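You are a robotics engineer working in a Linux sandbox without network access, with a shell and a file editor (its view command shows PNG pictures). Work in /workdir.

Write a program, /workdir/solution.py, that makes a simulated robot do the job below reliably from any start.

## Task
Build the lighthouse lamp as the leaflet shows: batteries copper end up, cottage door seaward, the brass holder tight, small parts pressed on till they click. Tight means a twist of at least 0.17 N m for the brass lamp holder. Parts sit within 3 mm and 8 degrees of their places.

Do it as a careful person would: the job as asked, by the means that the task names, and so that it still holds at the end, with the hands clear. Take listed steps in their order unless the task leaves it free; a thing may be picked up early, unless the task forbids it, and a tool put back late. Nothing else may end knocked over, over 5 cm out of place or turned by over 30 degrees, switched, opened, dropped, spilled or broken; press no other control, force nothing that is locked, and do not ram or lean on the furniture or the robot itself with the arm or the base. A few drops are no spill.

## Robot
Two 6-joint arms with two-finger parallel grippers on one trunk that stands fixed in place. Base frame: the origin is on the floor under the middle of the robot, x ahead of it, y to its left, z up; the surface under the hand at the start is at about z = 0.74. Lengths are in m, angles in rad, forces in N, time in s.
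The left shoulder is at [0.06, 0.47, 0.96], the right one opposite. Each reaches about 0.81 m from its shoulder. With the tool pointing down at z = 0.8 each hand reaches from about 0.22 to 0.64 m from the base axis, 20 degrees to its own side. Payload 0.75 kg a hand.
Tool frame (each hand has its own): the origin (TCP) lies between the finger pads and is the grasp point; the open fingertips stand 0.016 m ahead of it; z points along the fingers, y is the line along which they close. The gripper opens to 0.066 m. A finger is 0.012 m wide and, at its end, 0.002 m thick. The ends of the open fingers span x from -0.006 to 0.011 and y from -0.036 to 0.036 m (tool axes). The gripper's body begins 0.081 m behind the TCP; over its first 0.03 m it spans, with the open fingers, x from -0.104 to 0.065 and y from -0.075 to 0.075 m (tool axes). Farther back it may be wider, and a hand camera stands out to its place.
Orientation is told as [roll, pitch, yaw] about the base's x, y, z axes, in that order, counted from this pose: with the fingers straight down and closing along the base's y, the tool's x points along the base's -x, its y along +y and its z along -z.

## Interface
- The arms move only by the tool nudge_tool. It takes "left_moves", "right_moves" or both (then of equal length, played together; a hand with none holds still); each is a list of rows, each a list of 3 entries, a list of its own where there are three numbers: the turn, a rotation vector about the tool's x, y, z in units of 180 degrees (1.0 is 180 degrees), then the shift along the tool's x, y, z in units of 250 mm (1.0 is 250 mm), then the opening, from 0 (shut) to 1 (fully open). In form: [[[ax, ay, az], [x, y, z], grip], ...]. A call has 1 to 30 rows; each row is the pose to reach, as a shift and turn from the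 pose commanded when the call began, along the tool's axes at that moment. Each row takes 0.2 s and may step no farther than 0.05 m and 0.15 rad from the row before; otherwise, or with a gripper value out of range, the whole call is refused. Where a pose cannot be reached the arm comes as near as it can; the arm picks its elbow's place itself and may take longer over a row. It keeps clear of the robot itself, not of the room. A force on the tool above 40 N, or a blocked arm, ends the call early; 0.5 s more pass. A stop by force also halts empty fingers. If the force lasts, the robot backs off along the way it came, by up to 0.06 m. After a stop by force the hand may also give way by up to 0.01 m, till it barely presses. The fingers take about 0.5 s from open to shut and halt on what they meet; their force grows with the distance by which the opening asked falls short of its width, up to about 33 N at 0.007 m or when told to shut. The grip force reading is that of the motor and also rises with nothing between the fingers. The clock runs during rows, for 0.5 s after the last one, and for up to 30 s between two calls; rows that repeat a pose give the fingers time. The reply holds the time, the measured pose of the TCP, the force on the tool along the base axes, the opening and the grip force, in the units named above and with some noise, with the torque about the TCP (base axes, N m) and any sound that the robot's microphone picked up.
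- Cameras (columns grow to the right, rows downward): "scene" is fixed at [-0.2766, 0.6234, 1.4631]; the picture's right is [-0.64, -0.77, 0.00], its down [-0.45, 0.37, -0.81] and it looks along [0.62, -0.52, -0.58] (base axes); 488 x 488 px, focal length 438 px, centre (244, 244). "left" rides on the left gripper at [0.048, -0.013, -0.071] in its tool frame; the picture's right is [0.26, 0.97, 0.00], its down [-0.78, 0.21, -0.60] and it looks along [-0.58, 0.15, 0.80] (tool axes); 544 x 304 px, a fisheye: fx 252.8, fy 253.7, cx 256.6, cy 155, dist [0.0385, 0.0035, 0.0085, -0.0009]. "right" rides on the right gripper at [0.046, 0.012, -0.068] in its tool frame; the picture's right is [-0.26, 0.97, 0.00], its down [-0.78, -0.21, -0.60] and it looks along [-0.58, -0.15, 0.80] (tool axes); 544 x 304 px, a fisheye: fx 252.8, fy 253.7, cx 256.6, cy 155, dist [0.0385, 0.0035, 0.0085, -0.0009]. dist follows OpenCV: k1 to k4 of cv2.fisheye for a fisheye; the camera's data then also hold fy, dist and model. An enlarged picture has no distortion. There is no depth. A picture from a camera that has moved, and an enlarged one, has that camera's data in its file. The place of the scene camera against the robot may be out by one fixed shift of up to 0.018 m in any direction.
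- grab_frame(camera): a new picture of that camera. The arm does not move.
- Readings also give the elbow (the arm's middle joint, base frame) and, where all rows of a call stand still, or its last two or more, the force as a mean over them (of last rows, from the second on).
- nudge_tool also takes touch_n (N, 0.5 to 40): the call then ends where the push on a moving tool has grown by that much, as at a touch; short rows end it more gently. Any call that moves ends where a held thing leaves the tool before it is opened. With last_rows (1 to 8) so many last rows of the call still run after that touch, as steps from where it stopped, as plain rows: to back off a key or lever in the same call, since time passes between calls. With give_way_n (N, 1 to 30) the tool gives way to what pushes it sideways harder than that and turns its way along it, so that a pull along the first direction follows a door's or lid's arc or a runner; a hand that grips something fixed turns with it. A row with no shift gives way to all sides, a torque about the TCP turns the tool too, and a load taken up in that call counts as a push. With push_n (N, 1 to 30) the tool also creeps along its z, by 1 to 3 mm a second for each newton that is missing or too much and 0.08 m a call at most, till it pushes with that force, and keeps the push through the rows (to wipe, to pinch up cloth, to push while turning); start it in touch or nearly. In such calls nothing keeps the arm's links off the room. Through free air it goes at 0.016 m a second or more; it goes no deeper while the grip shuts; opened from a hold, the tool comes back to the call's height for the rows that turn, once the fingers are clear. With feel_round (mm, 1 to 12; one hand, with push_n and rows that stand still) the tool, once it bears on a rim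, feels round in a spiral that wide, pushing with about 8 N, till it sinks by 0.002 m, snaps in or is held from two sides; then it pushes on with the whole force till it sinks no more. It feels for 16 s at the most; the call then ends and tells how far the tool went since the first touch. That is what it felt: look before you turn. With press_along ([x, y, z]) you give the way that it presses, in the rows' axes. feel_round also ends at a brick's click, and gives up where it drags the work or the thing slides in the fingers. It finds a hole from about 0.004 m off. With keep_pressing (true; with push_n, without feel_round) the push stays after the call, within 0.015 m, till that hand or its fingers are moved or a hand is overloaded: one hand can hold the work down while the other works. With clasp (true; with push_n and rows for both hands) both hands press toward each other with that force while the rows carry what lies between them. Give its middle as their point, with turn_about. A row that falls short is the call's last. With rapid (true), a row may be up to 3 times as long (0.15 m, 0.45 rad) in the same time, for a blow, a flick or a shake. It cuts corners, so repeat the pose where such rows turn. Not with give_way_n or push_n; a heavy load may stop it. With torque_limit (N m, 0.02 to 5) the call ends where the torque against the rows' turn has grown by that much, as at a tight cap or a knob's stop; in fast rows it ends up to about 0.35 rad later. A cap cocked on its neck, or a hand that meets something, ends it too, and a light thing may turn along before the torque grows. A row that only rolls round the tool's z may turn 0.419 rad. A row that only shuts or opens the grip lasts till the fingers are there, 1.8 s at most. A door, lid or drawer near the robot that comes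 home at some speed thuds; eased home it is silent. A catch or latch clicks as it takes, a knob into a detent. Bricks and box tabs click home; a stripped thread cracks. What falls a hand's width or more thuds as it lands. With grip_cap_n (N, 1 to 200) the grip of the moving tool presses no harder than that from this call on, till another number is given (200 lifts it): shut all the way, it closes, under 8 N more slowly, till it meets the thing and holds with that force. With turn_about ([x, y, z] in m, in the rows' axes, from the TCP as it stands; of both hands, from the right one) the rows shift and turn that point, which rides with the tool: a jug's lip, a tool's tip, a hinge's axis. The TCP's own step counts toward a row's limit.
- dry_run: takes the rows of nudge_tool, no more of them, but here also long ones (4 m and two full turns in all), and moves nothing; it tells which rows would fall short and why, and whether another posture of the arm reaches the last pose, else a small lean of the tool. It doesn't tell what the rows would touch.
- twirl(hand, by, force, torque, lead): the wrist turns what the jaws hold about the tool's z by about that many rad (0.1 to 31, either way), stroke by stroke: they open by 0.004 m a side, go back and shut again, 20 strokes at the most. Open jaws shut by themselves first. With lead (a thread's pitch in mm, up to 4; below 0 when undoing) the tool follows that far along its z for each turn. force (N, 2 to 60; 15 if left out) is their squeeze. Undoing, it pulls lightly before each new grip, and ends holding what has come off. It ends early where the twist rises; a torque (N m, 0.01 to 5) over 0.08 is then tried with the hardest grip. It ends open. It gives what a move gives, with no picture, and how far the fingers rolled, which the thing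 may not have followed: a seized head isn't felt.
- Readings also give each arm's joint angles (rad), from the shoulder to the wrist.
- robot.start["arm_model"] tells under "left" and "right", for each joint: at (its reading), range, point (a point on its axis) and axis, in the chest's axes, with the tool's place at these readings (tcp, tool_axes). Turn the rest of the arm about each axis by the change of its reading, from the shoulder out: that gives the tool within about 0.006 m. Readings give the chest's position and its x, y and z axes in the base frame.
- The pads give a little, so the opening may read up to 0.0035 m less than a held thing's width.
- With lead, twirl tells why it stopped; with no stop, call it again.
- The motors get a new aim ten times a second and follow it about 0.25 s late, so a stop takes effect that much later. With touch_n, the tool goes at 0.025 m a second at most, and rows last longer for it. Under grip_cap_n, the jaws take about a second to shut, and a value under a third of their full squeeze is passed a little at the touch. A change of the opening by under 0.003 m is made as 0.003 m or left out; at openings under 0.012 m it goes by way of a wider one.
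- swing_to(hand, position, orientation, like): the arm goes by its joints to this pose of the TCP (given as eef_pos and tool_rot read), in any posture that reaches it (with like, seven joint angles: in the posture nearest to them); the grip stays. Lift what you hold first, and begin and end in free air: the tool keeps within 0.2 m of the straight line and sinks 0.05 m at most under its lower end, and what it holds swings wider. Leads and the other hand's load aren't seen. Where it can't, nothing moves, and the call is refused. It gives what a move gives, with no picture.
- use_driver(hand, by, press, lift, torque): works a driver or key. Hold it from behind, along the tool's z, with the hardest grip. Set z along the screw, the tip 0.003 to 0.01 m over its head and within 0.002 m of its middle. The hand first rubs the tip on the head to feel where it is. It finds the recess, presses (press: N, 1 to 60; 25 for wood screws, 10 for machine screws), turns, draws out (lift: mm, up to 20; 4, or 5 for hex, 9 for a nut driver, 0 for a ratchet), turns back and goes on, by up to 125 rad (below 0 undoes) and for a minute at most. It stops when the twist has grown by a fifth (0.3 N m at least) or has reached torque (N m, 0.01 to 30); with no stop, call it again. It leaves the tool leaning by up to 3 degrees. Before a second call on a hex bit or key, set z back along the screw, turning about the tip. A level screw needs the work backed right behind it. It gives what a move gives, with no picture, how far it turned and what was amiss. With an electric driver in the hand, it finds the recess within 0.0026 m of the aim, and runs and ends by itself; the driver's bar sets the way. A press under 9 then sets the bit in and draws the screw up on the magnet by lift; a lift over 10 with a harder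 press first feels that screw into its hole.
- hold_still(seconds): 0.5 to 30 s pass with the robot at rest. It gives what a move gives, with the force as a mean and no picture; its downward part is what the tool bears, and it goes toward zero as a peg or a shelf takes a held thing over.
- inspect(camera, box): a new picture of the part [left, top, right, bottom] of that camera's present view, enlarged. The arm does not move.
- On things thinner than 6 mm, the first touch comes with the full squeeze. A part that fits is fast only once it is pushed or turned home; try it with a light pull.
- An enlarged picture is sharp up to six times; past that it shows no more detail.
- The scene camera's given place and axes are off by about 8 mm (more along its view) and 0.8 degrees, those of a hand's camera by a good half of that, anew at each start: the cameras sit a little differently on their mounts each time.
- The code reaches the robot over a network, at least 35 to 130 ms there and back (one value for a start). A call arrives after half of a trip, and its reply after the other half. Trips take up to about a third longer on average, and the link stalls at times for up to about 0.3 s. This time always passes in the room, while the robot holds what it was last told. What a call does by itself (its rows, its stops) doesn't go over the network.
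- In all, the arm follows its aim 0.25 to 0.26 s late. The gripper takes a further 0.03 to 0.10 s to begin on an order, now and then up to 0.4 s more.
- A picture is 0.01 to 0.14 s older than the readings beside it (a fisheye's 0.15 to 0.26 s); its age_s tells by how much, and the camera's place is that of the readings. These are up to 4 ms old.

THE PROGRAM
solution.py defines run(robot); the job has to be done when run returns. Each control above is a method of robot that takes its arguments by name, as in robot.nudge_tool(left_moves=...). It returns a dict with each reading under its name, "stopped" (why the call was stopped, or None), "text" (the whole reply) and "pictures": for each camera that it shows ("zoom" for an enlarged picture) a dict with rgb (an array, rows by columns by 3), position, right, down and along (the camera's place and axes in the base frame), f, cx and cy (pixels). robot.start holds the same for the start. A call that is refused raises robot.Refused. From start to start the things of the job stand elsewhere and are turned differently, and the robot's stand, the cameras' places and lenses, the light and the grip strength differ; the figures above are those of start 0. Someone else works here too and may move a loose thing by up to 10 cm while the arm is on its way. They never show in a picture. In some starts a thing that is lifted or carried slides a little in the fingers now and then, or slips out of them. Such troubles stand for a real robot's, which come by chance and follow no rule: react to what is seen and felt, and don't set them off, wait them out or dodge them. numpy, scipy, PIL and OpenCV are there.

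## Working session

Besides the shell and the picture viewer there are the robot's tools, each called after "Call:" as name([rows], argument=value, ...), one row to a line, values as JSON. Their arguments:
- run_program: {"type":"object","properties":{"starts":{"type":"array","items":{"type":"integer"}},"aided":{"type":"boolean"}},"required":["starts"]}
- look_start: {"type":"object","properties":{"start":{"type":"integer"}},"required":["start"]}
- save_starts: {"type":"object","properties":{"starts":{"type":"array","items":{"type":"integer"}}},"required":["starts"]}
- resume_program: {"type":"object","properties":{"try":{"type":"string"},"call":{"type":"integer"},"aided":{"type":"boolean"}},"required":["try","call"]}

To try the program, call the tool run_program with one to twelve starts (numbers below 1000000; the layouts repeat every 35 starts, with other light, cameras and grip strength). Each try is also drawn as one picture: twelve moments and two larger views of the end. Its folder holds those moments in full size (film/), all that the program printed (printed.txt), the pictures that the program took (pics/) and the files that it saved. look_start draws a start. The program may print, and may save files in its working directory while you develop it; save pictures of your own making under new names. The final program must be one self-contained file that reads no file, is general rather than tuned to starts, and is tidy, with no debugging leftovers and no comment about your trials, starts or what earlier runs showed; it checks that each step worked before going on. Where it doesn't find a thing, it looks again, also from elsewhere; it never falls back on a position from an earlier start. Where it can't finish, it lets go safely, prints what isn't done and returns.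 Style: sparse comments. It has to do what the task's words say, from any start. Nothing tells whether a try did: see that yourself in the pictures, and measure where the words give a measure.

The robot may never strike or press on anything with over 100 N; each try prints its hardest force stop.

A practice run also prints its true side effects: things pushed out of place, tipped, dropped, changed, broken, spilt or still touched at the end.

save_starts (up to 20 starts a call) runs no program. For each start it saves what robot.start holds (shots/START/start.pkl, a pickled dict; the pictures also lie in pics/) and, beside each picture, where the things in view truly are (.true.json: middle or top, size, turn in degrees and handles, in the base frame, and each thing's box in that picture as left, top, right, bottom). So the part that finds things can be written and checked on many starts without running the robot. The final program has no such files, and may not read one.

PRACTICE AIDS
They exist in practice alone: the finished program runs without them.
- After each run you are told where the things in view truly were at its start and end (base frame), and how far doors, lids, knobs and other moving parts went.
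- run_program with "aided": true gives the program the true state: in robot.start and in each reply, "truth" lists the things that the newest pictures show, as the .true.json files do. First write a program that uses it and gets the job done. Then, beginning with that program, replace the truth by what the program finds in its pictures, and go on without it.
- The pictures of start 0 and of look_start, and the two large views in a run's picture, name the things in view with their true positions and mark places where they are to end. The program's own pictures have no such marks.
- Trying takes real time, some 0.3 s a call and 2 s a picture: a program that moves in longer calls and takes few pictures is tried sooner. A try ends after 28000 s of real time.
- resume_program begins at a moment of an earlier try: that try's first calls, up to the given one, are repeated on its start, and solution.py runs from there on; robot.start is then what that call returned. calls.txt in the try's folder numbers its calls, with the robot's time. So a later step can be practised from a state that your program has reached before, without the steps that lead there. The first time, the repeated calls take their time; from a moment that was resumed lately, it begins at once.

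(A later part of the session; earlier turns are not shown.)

Call:
run_program(starts=[94,95,96,97,98,99,100,101,102])

```text
start 94: the program ran to its end; ended at 1633 s after 876 calls; force stops 0; side effects: none; picture: runs/063_start94/film.png
truly, at the start (base frame, m): tower ring middle [0.556, -0.001, 0.754], turned -87.0 degrees; tower ring middle [0.382, 0.35, 0.754], turned -118.0 degrees; tower ring middle [0.372, 0.194, 0.754], turned 83.0 degrees; tower ring middle [0.57, 0.1, 0.754], turned -93.0 degrees; tower ring middle [0.266, 0.2, 0.754], turned -72.0 degrees; night light battery middle [0.646, -0.279, 0.765], turned 14.0 degrees; night light battery middle [0.356, -0.215, 0.765], turned -171.0 degrees; night light battery middle [0.516, -0.129, 0.765], turned 18.0 degrees; lighthouse gallery middle [0.283, 0.313, 0.749], turned 61.0 degrees; lantern glass middle [0.435, 0.435, 0.767], turned -156.0 degrees; lantern dome middle [0.56, 0.225, 0.759], turned -166.0 degrees; toy cottage middle [0.272, -0.136, 0.769], turned 178.0 degrees; cottage roof middle [0.328, -0.404, 0.758], turned -66.0 degrees; brass lamp holder middle [0.238, 0.142, 0.751], turned 134.0 degrees; night light bulb middle [0.569, -0.138, 0.748], turned 93.0 degrees; brass finial middle [0.424, -0.283, 0.747], turned 28.0 degrees
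truly, at the end (base frame, m): tower ring middle [0.428, 0.059, 0.782], turned -127.0 degrees; tower ring middle [0.427, 0.059, 0.804], turned 57.0 degrees; tower ring middle [0.427, 0.059, 0.826], turned -111.0 degrees; tower ring middle [0.427, 0.059, 0.848], turned -48.0 degrees; tower ring middle [0.428, 0.059, 0.87], turned 68.0 degrees; night light battery middle [0.435, -0.044, 0.787], turned 33.0 degrees; night light battery middle [0.435, -0.022, 0.787], turned 17.0 degrees; lighthouse gallery middle [0.428, 0.059, 0.887], turned 179.0 degrees; lantern glass middle [0.428, 0.058, 0.917], turned -88.0 degrees; lantern dome middle [0.428, 0.059, 0.956], turned 144.0 degrees; toy cottage middle [0.435, -0.044, 0.791], turned -89.0 degrees; cottage roof middle [0.434, -0.044, 0.832], turned 91.0 degrees; brass lamp holder middle [0.428, 0.058, 0.901], turned -100.0 degrees; night light bulb middle [0.428, 0.058, 0.919], turned -83.0 degrees; brass finial middle [0.428, 0.059, 0.977], turned -63.0 degrees; toy buoy middle [0.365, 0.014, 0.777], turned 51.0 degrees
Setback: the buoy has moved.
Setback: the buoy has moved.
Setback: the roof is not where it was.
Setback: the finial is not seen in its place.
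The lamp is built.

start 95: the program ran to its end; ended at 1510 s after 828 calls; force stops 0; side effects: none; picture: runs/063_start95/film.png
truly, at the start (base frame, m): tower ring middle [0.321, 0.16, 0.754], turned 151.0 degrees; tower ring middle [0.471, 0.288, 0.754], turned 130.0 degrees; tower ring middle [0.401, 0.503, 0.754], turned 5.0 degrees; tower ring middle [0.604, 0.508, 0.754], turned 1.0 degrees; tower ring middle [0.427, 0.402, 0.754], turned -48.0 degrees; night light battery middle [0.584, -0.038, 0.765], turned 49.0 degrees; night light battery middle [0.457, -0.361, 0.765], turned -133.0 degrees; night light battery middle [0.49, -0.147, 0.765], turned -102.0 degrees; lighthouse gallery middle [0.591, 0.15, 0.749], turned -155.0 degrees; lantern glass middle [0.583, 0.351, 0.767], turned 166.0 degrees; lantern dome middle [0.278, 0.362, 0.759], turned -178.0 degrees; toy cottage middle [0.328, -0.045, 0.769], turned -78.0 degrees; cottage roof middle [0.283, -0.15, 0.758], turned -98.0 degrees; brass lamp holder middle [0.358, 0.275, 0.751], turned -104.0 degrees; night light bulb middle [0.597, 0.026, 0.748], turned -82.0 degrees; brass finial middle [0.453, 0.19, 0.747], turned 152.0 degrees
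truly, at the end (base frame, m): tower ring middle [0.474, 0.112, 0.782], turned -166.0 degrees; tower ring middle [0.474, 0.112, 0.804], turned -35.0 degrees; tower ring middle [0.473, 0.112, 0.826], turned -10.0 degrees; tower ring middle [0.473, 0.113, 0.848], turned -80.0 degrees; tower ring middle [0.474, 0.112, 0.87], turned 28.0 degrees; night light battery middle [0.486, 0.009, 0.787], turned -154.0 degrees; lighthouse gallery middle [0.474, 0.112, 0.887], turned -172.0 degrees; lantern glass middle [0.473, 0.113, 0.917], turned 79.0 degrees; lantern dome middle [0.473, 0.113, 0.956], turned -55.0 degrees; toy cottage middle [0.486, 0.01, 0.791], turned -87.0 degrees; cottage roof middle [0.486, 0.009, 0.832], turned 93.0 degrees; brass lamp holder middle [0.475, 0.111, 0.901], turned -4.0 degrees; night light bulb middle [0.475, 0.111, 0.919], turned 72.0 degrees; brass finial middle [0.473, 0.113, 0.977], turned -144.0 degrees; toy buoy middle [0.414, 0.064, 0.777], turned 91.0 degrees; chimney pot middle [0.486, 0.009, 0.853], turned 173.0 degrees
Setback: the bulb is not where it was.
Setback: the buoy has moved.
The lamp is built.

start 96: the program ran to its end; ended at 1622 s after 871 calls; force stops 0; side effects: none; picture: runs/063_start96/film.png
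truly, at the start (base frame, m): tower ring middle [0.402, 0.243, 0.754], turned -77.0 degrees; tower ring middle [0.39, 0.335, 0.754], turned 19.0 degrees; tower ring middle [0.525, 0.443, 0.754], turned -73.0 degrees; tower ring middle [0.673, 0.298, 0.754], turned -27.0 degrees; tower ring middle [0.373, 0.161, 0.754], turned 30.0 degrees; night light battery middle [0.384, -0.03, 0.765], turned 70.0 degrees; night light battery middle [0.656, -0.254, 0.765], turned -141.0 degrees; night light battery middle [0.64, -0.022, 0.765], turned -26.0 degrees; lighthouse gallery middle [0.561, 0.264, 0.749], turned -147.0 degrees; lantern glass middle [0.482, 0.535, 0.767], turned 81.0 degrees; lantern dome middle [0.383, 0.433, 0.759], turned -87.0 degrees; toy cottage middle [0.491, -0.16, 0.769], turned -152.0 degrees; cottage roof middle [0.421, -0.399, 0.758], turned 49.0 degrees; brass lamp holder middle [0.315, 0.148, 0.751], turned -93.0 degrees; night light bulb middle [0.327, -0.157, 0.748], turned 52.0 degrees; brass finial middle [0.356, 0.051, 0.747], turned 123.0 degrees
truly, at the end (base frame, m): tower ring middle [0.527, 0.106, 0.782], turned -24.0 degrees; tower ring middle [0.527, 0.107, 0.804], turned 42.0 degrees; tower ring middle [0.527, 0.107, 0.826], turned -165.0 degrees; tower ring middle [0.528, 0.108, 0.848], turned -23.0 degrees; tower ring middle [0.528, 0.108, 0.87], turned 159.0 degrees; night light battery middle [0.534, 0.004, 0.787], turned 22.0 degrees; lighthouse gallery middle [0.528, 0.107, 0.887], turned -93.0 degrees; lantern glass middle [0.527, 0.108, 0.917], turned 142.0 degrees; lantern dome middle [0.527, 0.108, 0.956], turned -7.0 degrees; toy cottage middle [0.535, 0.004, 0.791], turned -90.0 degrees; cottage roof middle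 [0.535, 0.004, 0.832], turned -90.0 degrees; brass lamp holder middle [0.528, 0.106, 0.901], turned 26.0 degrees; night light bulb middle [0.528, 0.106, 0.919], turned -101.0 degrees; brass finial middle [0.527, 0.108, 0.977], turned 74.0 degrees; toy buoy middle [0.464, 0.062, 0.777], turned -163.0 degrees; chimney pot middle [0.535, 0.004, 0.853], turned 158.0 degrees
Setback: the chimney has not clicked.
The lamp is built.

start 97: the program ran to its end; ended at 1571 s after 856 calls; force stops 0; side effects: none; picture: runs/063_start97/film.png
truly, at the start (base frame, m): tower ring middle [0.464, 0.2, 0.754], turned -151.0 degrees; tower ring middle [0.354, -0.363, 0.754], turned -102.0 degrees; tower ring middle [0.598, 0.054, 0.754], turned 35.0 degrees; tower ring middle [0.267, -0.004, 0.754], turned 46.0 degrees; tower ring middle [0.322, -0.091, 0.754], turned 66.0 degrees; night light battery middle [0.407, -0.297, 0.765], turned 75.0 degrees; night light battery middle [0.596, -0.293, 0.765], turned 37.0 degrees; night light battery middle [0.594, -0.201, 0.765], turned -115.0 degrees; lighthouse gallery middle [0.547, 0.36, 0.749], turned 49.0 degrees; lantern glass middle [0.286, 0.155, 0.767], turned -130.0 degrees; lantern dome middle [0.363, 0.064, 0.759], turned 113.0 degrees; toy cottage middle [0.259, -0.396, 0.769], turned 81.0 degrees; cottage roof middle [0.462, -0.433, 0.758], turned -30.0 degrees; brass lamp holder middle [0.455, 0.015, 0.751], turned -152.0 degrees; night light bulb middle [0.546, -0.546, 0.748], turned 71.0 degrees; brass finial middle [0.304, -0.147, 0.747], turned 21.0 degrees
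truly, at the end (base frame, m): tower ring middle [0.467, -0.091, 0.782], turned -118.0 degrees; tower ring middle [0.466, -0.092, 0.804], turned 122.0 degrees; tower ring middle [0.466, -0.092, 0.826], turned 16.0 degrees; tower ring middle [0.465, -0.093, 0.848], turned -75.0 degrees; tower ring middle [0.465, -0.092, 0.87], turned -71.0 degrees; night light battery middle [0.479, -0.193, 0.787], turned 94.0 degrees; lighthouse gallery middle [0.466, -0.092, 0.887], turned -48.0 degrees; lantern glass middle [0.466, -0.091, 0.917], turned 126.0 degrees; lantern dome middle [0.466, -0.091, 0.956], turned 85.0 degrees; toy cottage middle [0.479, -0.193, 0.791], turned -86.0 degrees; cottage roof middle [0.478, -0.194, 0.832], turned 94.0 degrees; brass lamp holder middle [0.467, -0.091, 0.901], turned -167.0 degrees; night light bulb middle [0.467, -0.091, 0.919], turned 159.0 degrees; brass finial middle [0.466, -0.091, 0.977], turned 165.0 degrees; toy buoy middle [0.406, -0.139, 0.777], turned 19.0 degrees; chimney pot middle [0.478, -0.194, 0.853], turned -73.0 degrees
Setback: the buoy has moved.
Setback: the holder is not seen in its place.
The lamp is built.

start 98: the program ran to its end; ended at 1718 s after 917 calls; force stops 0; side effects: none; picture: runs/063_start98/film.png
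truly, at the start (base frame, m): tower ring middle [0.357, 0.404, 0.754], turned -176.0 degrees; tower ring middle [0.446, 0.319, 0.754], turned -152.0 degrees; tower ring middle [0.311, 0.638, 0.754], turned -15.0 degrees; tower ring middle [0.567, 0.364, 0.754], turned 145.0 degrees; tower ring middle [0.251, 0.321, 0.754], turned -36.0 degrees; night light battery middle [0.504, 0.236, 0.765], turned -17.0 degrees; night light battery middle [0.504, -0.281, 0.765], turned -58.0 degrees; night light battery middle [0.28, -0.059, 0.765], turned -155.0 degrees; lighthouse gallery middle [0.557, 0.512, 0.749], turned 94.0 degrees; lantern glass middle [0.327, 0.502, 0.767], turned -77.0 degrees; lantern dome middle [0.477, 0.606, 0.759], turned -24.0 degrees; toy cottage middle [0.353, -0.123, 0.769], turned 3.0 degrees; cottage roof middle [0.359, -0.231, 0.758], turned -151.0 degrees; brass lamp holder middle [0.217, 0.138, 0.751], turned 142.0 degrees; night light bulb middle [0.509, 0.112, 0.748], turned 27.0 degrees; brass finial middle [0.22, 0.219, 0.747], turned -31.0 degrees
truly, at the end (base frame, m): tower ring middle [0.428, 0.208, 0.782], turned -17.0 degrees; tower ring middle [0.427, 0.208, 0.804], turned -106.0 degrees; tower ring middle [0.426, 0.209, 0.826], turned 93.0 degrees; tower ring middle [0.426, 0.209, 0.848], turned -55.0 degrees; tower ring middle [0.426, 0.208, 0.87], turned 12.0 degrees; night light battery middle [0.434, 0.106, 0.787], turned 148.0 degrees; lighthouse gallery middle [0.427, 0.208, 0.887], turned -114.0 degrees; lantern glass middle [0.427, 0.209, 0.917], turned -6.0 degrees; lantern dome middle [0.426, 0.209, 0.956], turned 37.0 degrees; toy cottage middle [0.434, 0.105, 0.791], turned -90.0 degrees; cottage roof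 middle [0.433, 0.105, 0.832], turned 90.0 degrees; brass lamp holder middle [0.428, 0.208, 0.901], turned -148.0 degrees; night light bulb middle [0.428, 0.208, 0.919], turned 154.0 degrees; brass finial middle [0.426, 0.209, 0.977], turned -114.0 degrees; toy buoy middle [0.364, 0.163, 0.777], turned -178.0 degrees; toy boat middle [0.367, 0.101, 0.773], turned 91.0 degrees
Setback: the left arm was held up.
Setback: the battery is not where it was.
Setback: the left arm was held up.
The lamp is built.

start 99: the program ran to its end; ended at 1841 s after 1029 calls; force stops 0; side effects: none; picture: runs/063_start99/film.png
truly, at the start (base frame, m): tower ring middle [0.231, 0.277, 0.754], turned 116.0 degrees; tower ring middle [0.55, 0.048, 0.754], turned 110.0 degrees; tower ring middle [0.487, 0.155, 0.754], turned -7.0 degrees; tower ring middle [0.559, 0.472, 0.754], turned 96.0 degrees; tower ring middle [0.63, 0.299, 0.754], turned 70.0 degrees; night light battery middle [0.489, -0.44, 0.765], turned -5.0 degrees; night light battery middle [0.437, -0.162, 0.765], turned -152.0 degrees; night light battery middle [0.538, -0.113, 0.765], turned 50.0 degrees; lighthouse gallery middle [0.492, 0.241, 0.749], turned 18.0 degrees; lantern glass middle [0.285, 0.362, 0.767], turned 5.0 degrees; lantern dome middle [0.514, 0.363, 0.759], turned 80.0 degrees; toy cottage middle [0.62, -0.326, 0.769], turned 2.0 degrees; cottage roof middle [0.396, -0.416, 0.758], turned 118.0 degrees; brass lamp holder middle [0.386, 0.369, 0.751], turned 66.0 degrees; night light bulb middle [0.199, -0.187, 0.748], turned -115.0 degrees; brass finial middle [0.339, -0.177, 0.747], turned 65.0 degrees
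truly, at the end (base frame, m): tower ring middle [0.431, 0.057, 0.782], turned -178.0 degrees; tower ring middle [0.431, 0.058, 0.804], turned 83.0 degrees; tower ring middle [0.431, 0.058, 0.826], turned -10.0 degrees; tower ring middle [0.432, 0.058, 0.848], turned 156.0 degrees; tower ring middle [0.432, 0.058, 0.87], turned 59.0 degrees; night light battery middle [0.435, -0.046, 0.787], turned -46.0 degrees; lighthouse gallery middle [0.432, 0.057, 0.887], turned -115.0 degrees; lantern glass middle [0.432, 0.057, 0.917], turned 102.0 degrees; lantern dome middle [0.432, 0.058, 0.956], turned -79.0 degrees; toy cottage middle [0.435, -0.046, 0.791], turned -91.0 degrees; cottage roof middle [0.435, -0.047, 0.832], turned 89.0 degrees; brass lamp holder middle [0.431, 0.057, 0.901], turned -85.0 degrees; night light bulb middle [0.431, 0.057, 0.919], turned 132.0 degrees; brass finial middle [0.432, 0.058, 0.977], turned -153.0 degrees; toy buoy middle [0.367, 0.014, 0.777], turned -174.0 degrees; chimney pot middle [0.435, -0.047, 0.853], turned 175.0 degrees
Setback: the bulb is not where it was.
Setback: the buoy has moved.
Setback: the right arm was held up.
The lamp is built.

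start 100: the program ran to its end; ended at 1610 s after 885 calls; force stops 0; side effects: none; picture: runs/063_start100/film.png
truly, at the start (base frame, m): tower ring middle [0.524, 0.173, 0.754], turned -121.0 degrees; tower ring middle [0.594, 0.062, 0.754], turned 55.0 degrees; tower ring middle [0.408, 0.385, 0.754], turned -87.0 degrees; tower ring middle [0.612, 0.152, 0.754], turned -55.0 degrees; tower ring middle [0.543, 0.253, 0.754], turned -89.0 degrees; night light battery middle [0.5, -0.509, 0.765], turned 36.0 degrees; night light battery middle [0.49, -0.35, 0.765], turned -103.0 degrees; night light battery middle [0.573, -0.123, 0.765], turned -36.0 degrees; lighthouse gallery middle [0.667, 0.241, 0.749], turned -73.0 degrees; lantern glass middle [0.552, 0.327, 0.767], turned -154.0 degrees; lantern dome middle [0.325, 0.183, 0.759], turned 171.0 degrees; toy cottage middle [0.717, -0.371, 0.769], turned -92.0 degrees; cottage roof middle [0.444, -0.441, 0.758], turned 174.0 degrees; brass lamp holder middle [0.385, 0.246, 0.751], turned 7.0 degrees; night light bulb middle [0.614, -0.127, 0.748], turned 57.0 degrees; brass finial middle [0.387, 0.133, 0.747], turned -21.0 degrees
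truly, at the end (base frame, m): tower ring middle [0.48, 0.006, 0.782], turned 107.0 degrees; tower ring middle [0.48, 0.006, 0.804], turned 27.0 degrees; tower ring middle [0.48, 0.006, 0.826], turned -72.0 degrees; tower ring middle [0.481, 0.006, 0.848], turned -69.0 degrees; tower ring middle [0.481, 0.005, 0.87], turned 160.0 degrees; night light battery middle [0.485, -0.096, 0.787], turned -73.0 degrees; lighthouse gallery middle [0.481, 0.005, 0.887], turned -97.0 degrees; lantern glass middle [0.48, 0.005, 0.917], turned 99.0 degrees; lantern dome middle [0.481, 0.005, 0.956], turned -90.0 degrees; toy cottage middle [0.485, -0.096, 0.791], turned -90.0 degrees; cottage roof middle [0.484, -0.097, 0.832], turned 90.0 degrees; brass lamp holder middle [0.48, 0.006, 0.901], turned 104.0 degrees; night light bulb middle [0.48, 0.006, 0.919], turned -147.0 degrees; brass finial middle [0.481, 0.005, 0.977], turned 93.0 degrees; toy buoy middle [0.416, -0.038, 0.777], turned -25.0 degrees; chimney pot middle [0.484, -0.097, 0.853], turned 176.0 degrees
Setback: the battery is not where it was.
The lamp is built.

start 101: the program ran to its end; ended at 1692 s after 926 calls; force stops 0; side effects: none; picture: runs/063_start101/film.png
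truly, at the start (base frame, m): tower ring middle [0.611, 0.44, 0.754], turned 122.0 degrees; tower ring middle [0.712, 0.271, 0.754], turned -104.0 degrees; tower ring middle [0.531, 0.222, 0.754], turned 72.0 degrees; tower ring middle [0.431, 0.202, 0.754], turned 156.0 degrees; tower ring middle [0.346, 0.339, 0.754], turned -117.0 degrees; night light battery middle [0.529, -0.283, 0.765], turned 112.0 degrees; night light battery middle [0.529, -0.37, 0.765], turned 90.0 degrees; night light battery middle [0.456, -0.403, 0.765], turned -90.0 degrees; lighthouse gallery middle [0.342, 0.159, 0.749], turned -31.0 degrees; lantern glass middle [0.44, 0.382, 0.767], turned -160.0 degrees; lantern dome middle [0.561, 0.321, 0.759], turned 33.0 degrees; toy cottage middle [0.637, 0.089, 0.769], turned 151.0 degrees; cottage roof middle [0.325, -0.151, 0.758], turned 95.0 degrees; brass lamp holder middle [0.353, 0.083, 0.751], turned -132.0 degrees; night light bulb middle [0.366, -0.315, 0.748], turned 76.0 degrees; brass finial middle [0.361, 0.031, 0.747], turned 15.0 degrees
truly, at the end (base frame, m): tower ring middle [0.527, 0.057, 0.782], turned 96.0 degrees; tower ring middle [0.527, 0.057, 0.804], turned -160.0 degrees; tower ring middle [0.526, 0.057, 0.826], turned -39.0 degrees; tower ring middle [0.525, 0.057, 0.848], turned -111.0 degrees; tower ring middle [0.526, 0.057, 0.87], turned 126.0 degrees; night light battery middle [0.534, -0.023, 0.787], turned 40.0 degrees; lighthouse gallery middle [0.527, 0.058, 0.887], turned 96.0 degrees; lantern glass middle [0.526, 0.058, 0.917], turned -101.0 degrees; lantern dome middle [0.526, 0.057, 0.956], turned -64.0 degrees; toy cottage middle [0.534, -0.044, 0.791], turned -89.0 degrees; cottage roof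 middle [0.534, -0.044, 0.832], turned -89.0 degrees; brass lamp holder middle [0.528, 0.057, 0.901], turned -35.0 degrees; night light bulb middle [0.528, 0.057, 0.919], turned -168.0 degrees; brass finial middle [0.526, 0.057, 0.977], turned 29.0 degrees; toy buoy middle [0.464, 0.012, 0.777], turned -135.0 degrees; chimney pot middle [0.534, -0.044, 0.853], turned 171.0 degrees
Setback: the gallery is not seen in its place.
Setback: the finial is not where it was.
The lamp is built.

start 102: the program ran to its end; ended at 1565 s after 884 calls; force stops 0; side effects: none; picture: runs/063_start102/film.png
truly, at the start (base frame, m): tower ring middle [0.397, 0.274, 0.754], turned 135.0 degrees; tower ring middle [0.306, 0.335, 0.754], turned -89.0 degrees; tower ring middle [0.307, 0.07, 0.754], turned -158.0 degrees; tower ring middle [0.619, 0.025, 0.754], turned 122.0 degrees; tower ring middle [0.592, 0.257, 0.754], turned -71.0 degrees; night light battery middle [0.344, -0.15, 0.765], turned 66.0 degrees; night light battery middle [0.577, -0.145, 0.765], turned 174.0 degrees; night light battery middle [0.629, -0.367, 0.765], turned -1.0 degrees; lighthouse gallery middle [0.616, 0.405, 0.749], turned 165.0 degrees; lantern glass middle [0.478, 0.439, 0.767], turned -96.0 degrees; lantern dome middle [0.275, 0.469, 0.759], turned 56.0 degrees; toy cottage middle [0.296, -0.263, 0.769], turned -141.0 degrees; cottage roof middle [0.429, -0.401, 0.758], turned -178.0 degrees; brass lamp holder middle [0.576, 0.482, 0.751], turned -146.0 degrees; night light bulb middle [0.424, -0.174, 0.748], turned -136.0 degrees; brass finial middle [0.345, 0.201, 0.747], turned 131.0 degrees
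truly, at the end (base frame, m): tower ring middle [0.482, 0.057, 0.782], turned -29.0 degrees; tower ring middle [0.482, 0.057, 0.804], turned 95.0 degrees; tower ring middle [0.483, 0.057, 0.826], turned -10.0 degrees; tower ring middle [0.483, 0.056, 0.848], turned 160.0 degrees; tower ring middle [0.483, 0.056, 0.87], turned -57.0 degrees; night light battery middle [0.485, -0.046, 0.787], turned -15.0 degrees; night light battery middle [0.486, -0.024, 0.787], turned 156.0 degrees; night light battery middle [0.485, -0.068, 0.787], turned 122.0 degrees; lighthouse gallery middle [0.482, 0.056, 0.887], turned -178.0 degrees; lantern glass middle [0.481, 0.057, 0.917], turned 115.0 degrees; lantern dome middle [0.481, 0.058, 0.956], turned -126.0 degrees; toy cottage middle [0.485, -0.046, 0.791], turned -91.0 degrees; cottage roof middle [0.485, -0.047, 0.832], turned -91.0 degrees; brass lamp holder middle [0.481, 0.057, 0.901], turned -112.0 degrees; night light bulb middle [0.481, 0.057, 0.919], turned -137.0 degrees; brass finial middle [0.481, 0.058, 0.977], turned 175.0 degrees
The lamp is built.
```

```bash
cd /workdir && cmp solution.py /tmp/solution_062.py && echo same && ls runs/063_start94 && for s in 94 95 96 97 98 99 100 101 102; do echo "== $s"; cat runs/063_start$s/printed.txt; done; ls runs/063_start94/film; tail -5 runs/063_start94/calls.txt
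```

```text
same
calls.txt
film
film.png
pics
printed.txt
solution.py
== 94
Setback: the buoy has moved.
Setback: the buoy has moved.
Setback: the roof is not where it was.
Setback: the finial is not seen in its place.
The lamp is built.
== 95
Setback: the bulb is not where it was.
Setback: the buoy has moved.
The lamp is built.
== 96
Setback: the chimney has not clicked.
The lamp is built.
== 97
Setback: the buoy has moved.
Setback: the holder is not seen in its place.
The lamp is built.
== 98
Setback: the left arm was held up.
Setback: the battery is not where it was.
Setback: the left arm was held up.
The lamp is built.
== 99
Setback: the bulb is not where it was.
Setback: the buoy has moved.
Setback: the right arm was held up.
The lamp is built.
== 100
Setback: the battery is not where it was.
The lamp is built.
== 101
Setback: the gallery is not seen in its place.
Setback: the finial is not where it was.
The lamp is built.
== 102
The lamp is built.
00_0s.png
01_37s.png
02_85s.png
03_148s.png
04_254s.png
05_400s.png
06_558s.png
07_856s.png
08_1001s.png
09_1169s.png
10_1443s.png
11_1633s.png
872 1622.9 s nudge_tool
873 1624.5 s nudge_tool
874 1625.5 s nudge_tool
875 1627.5 s nudge_tool
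876 1633.0 s nudge_tool
```

View /workdir/runs/063_start98/film.png

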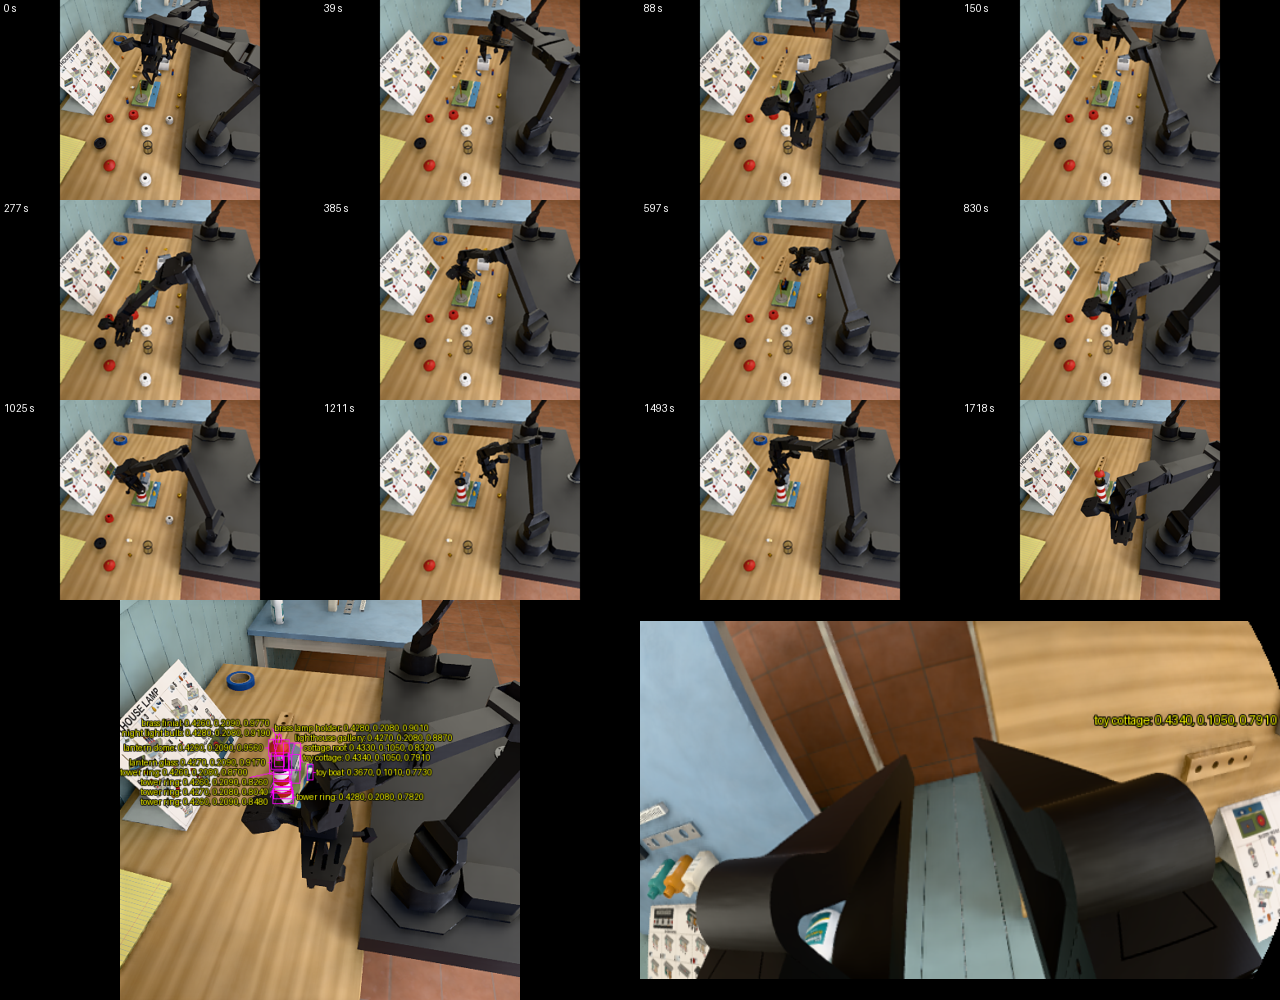

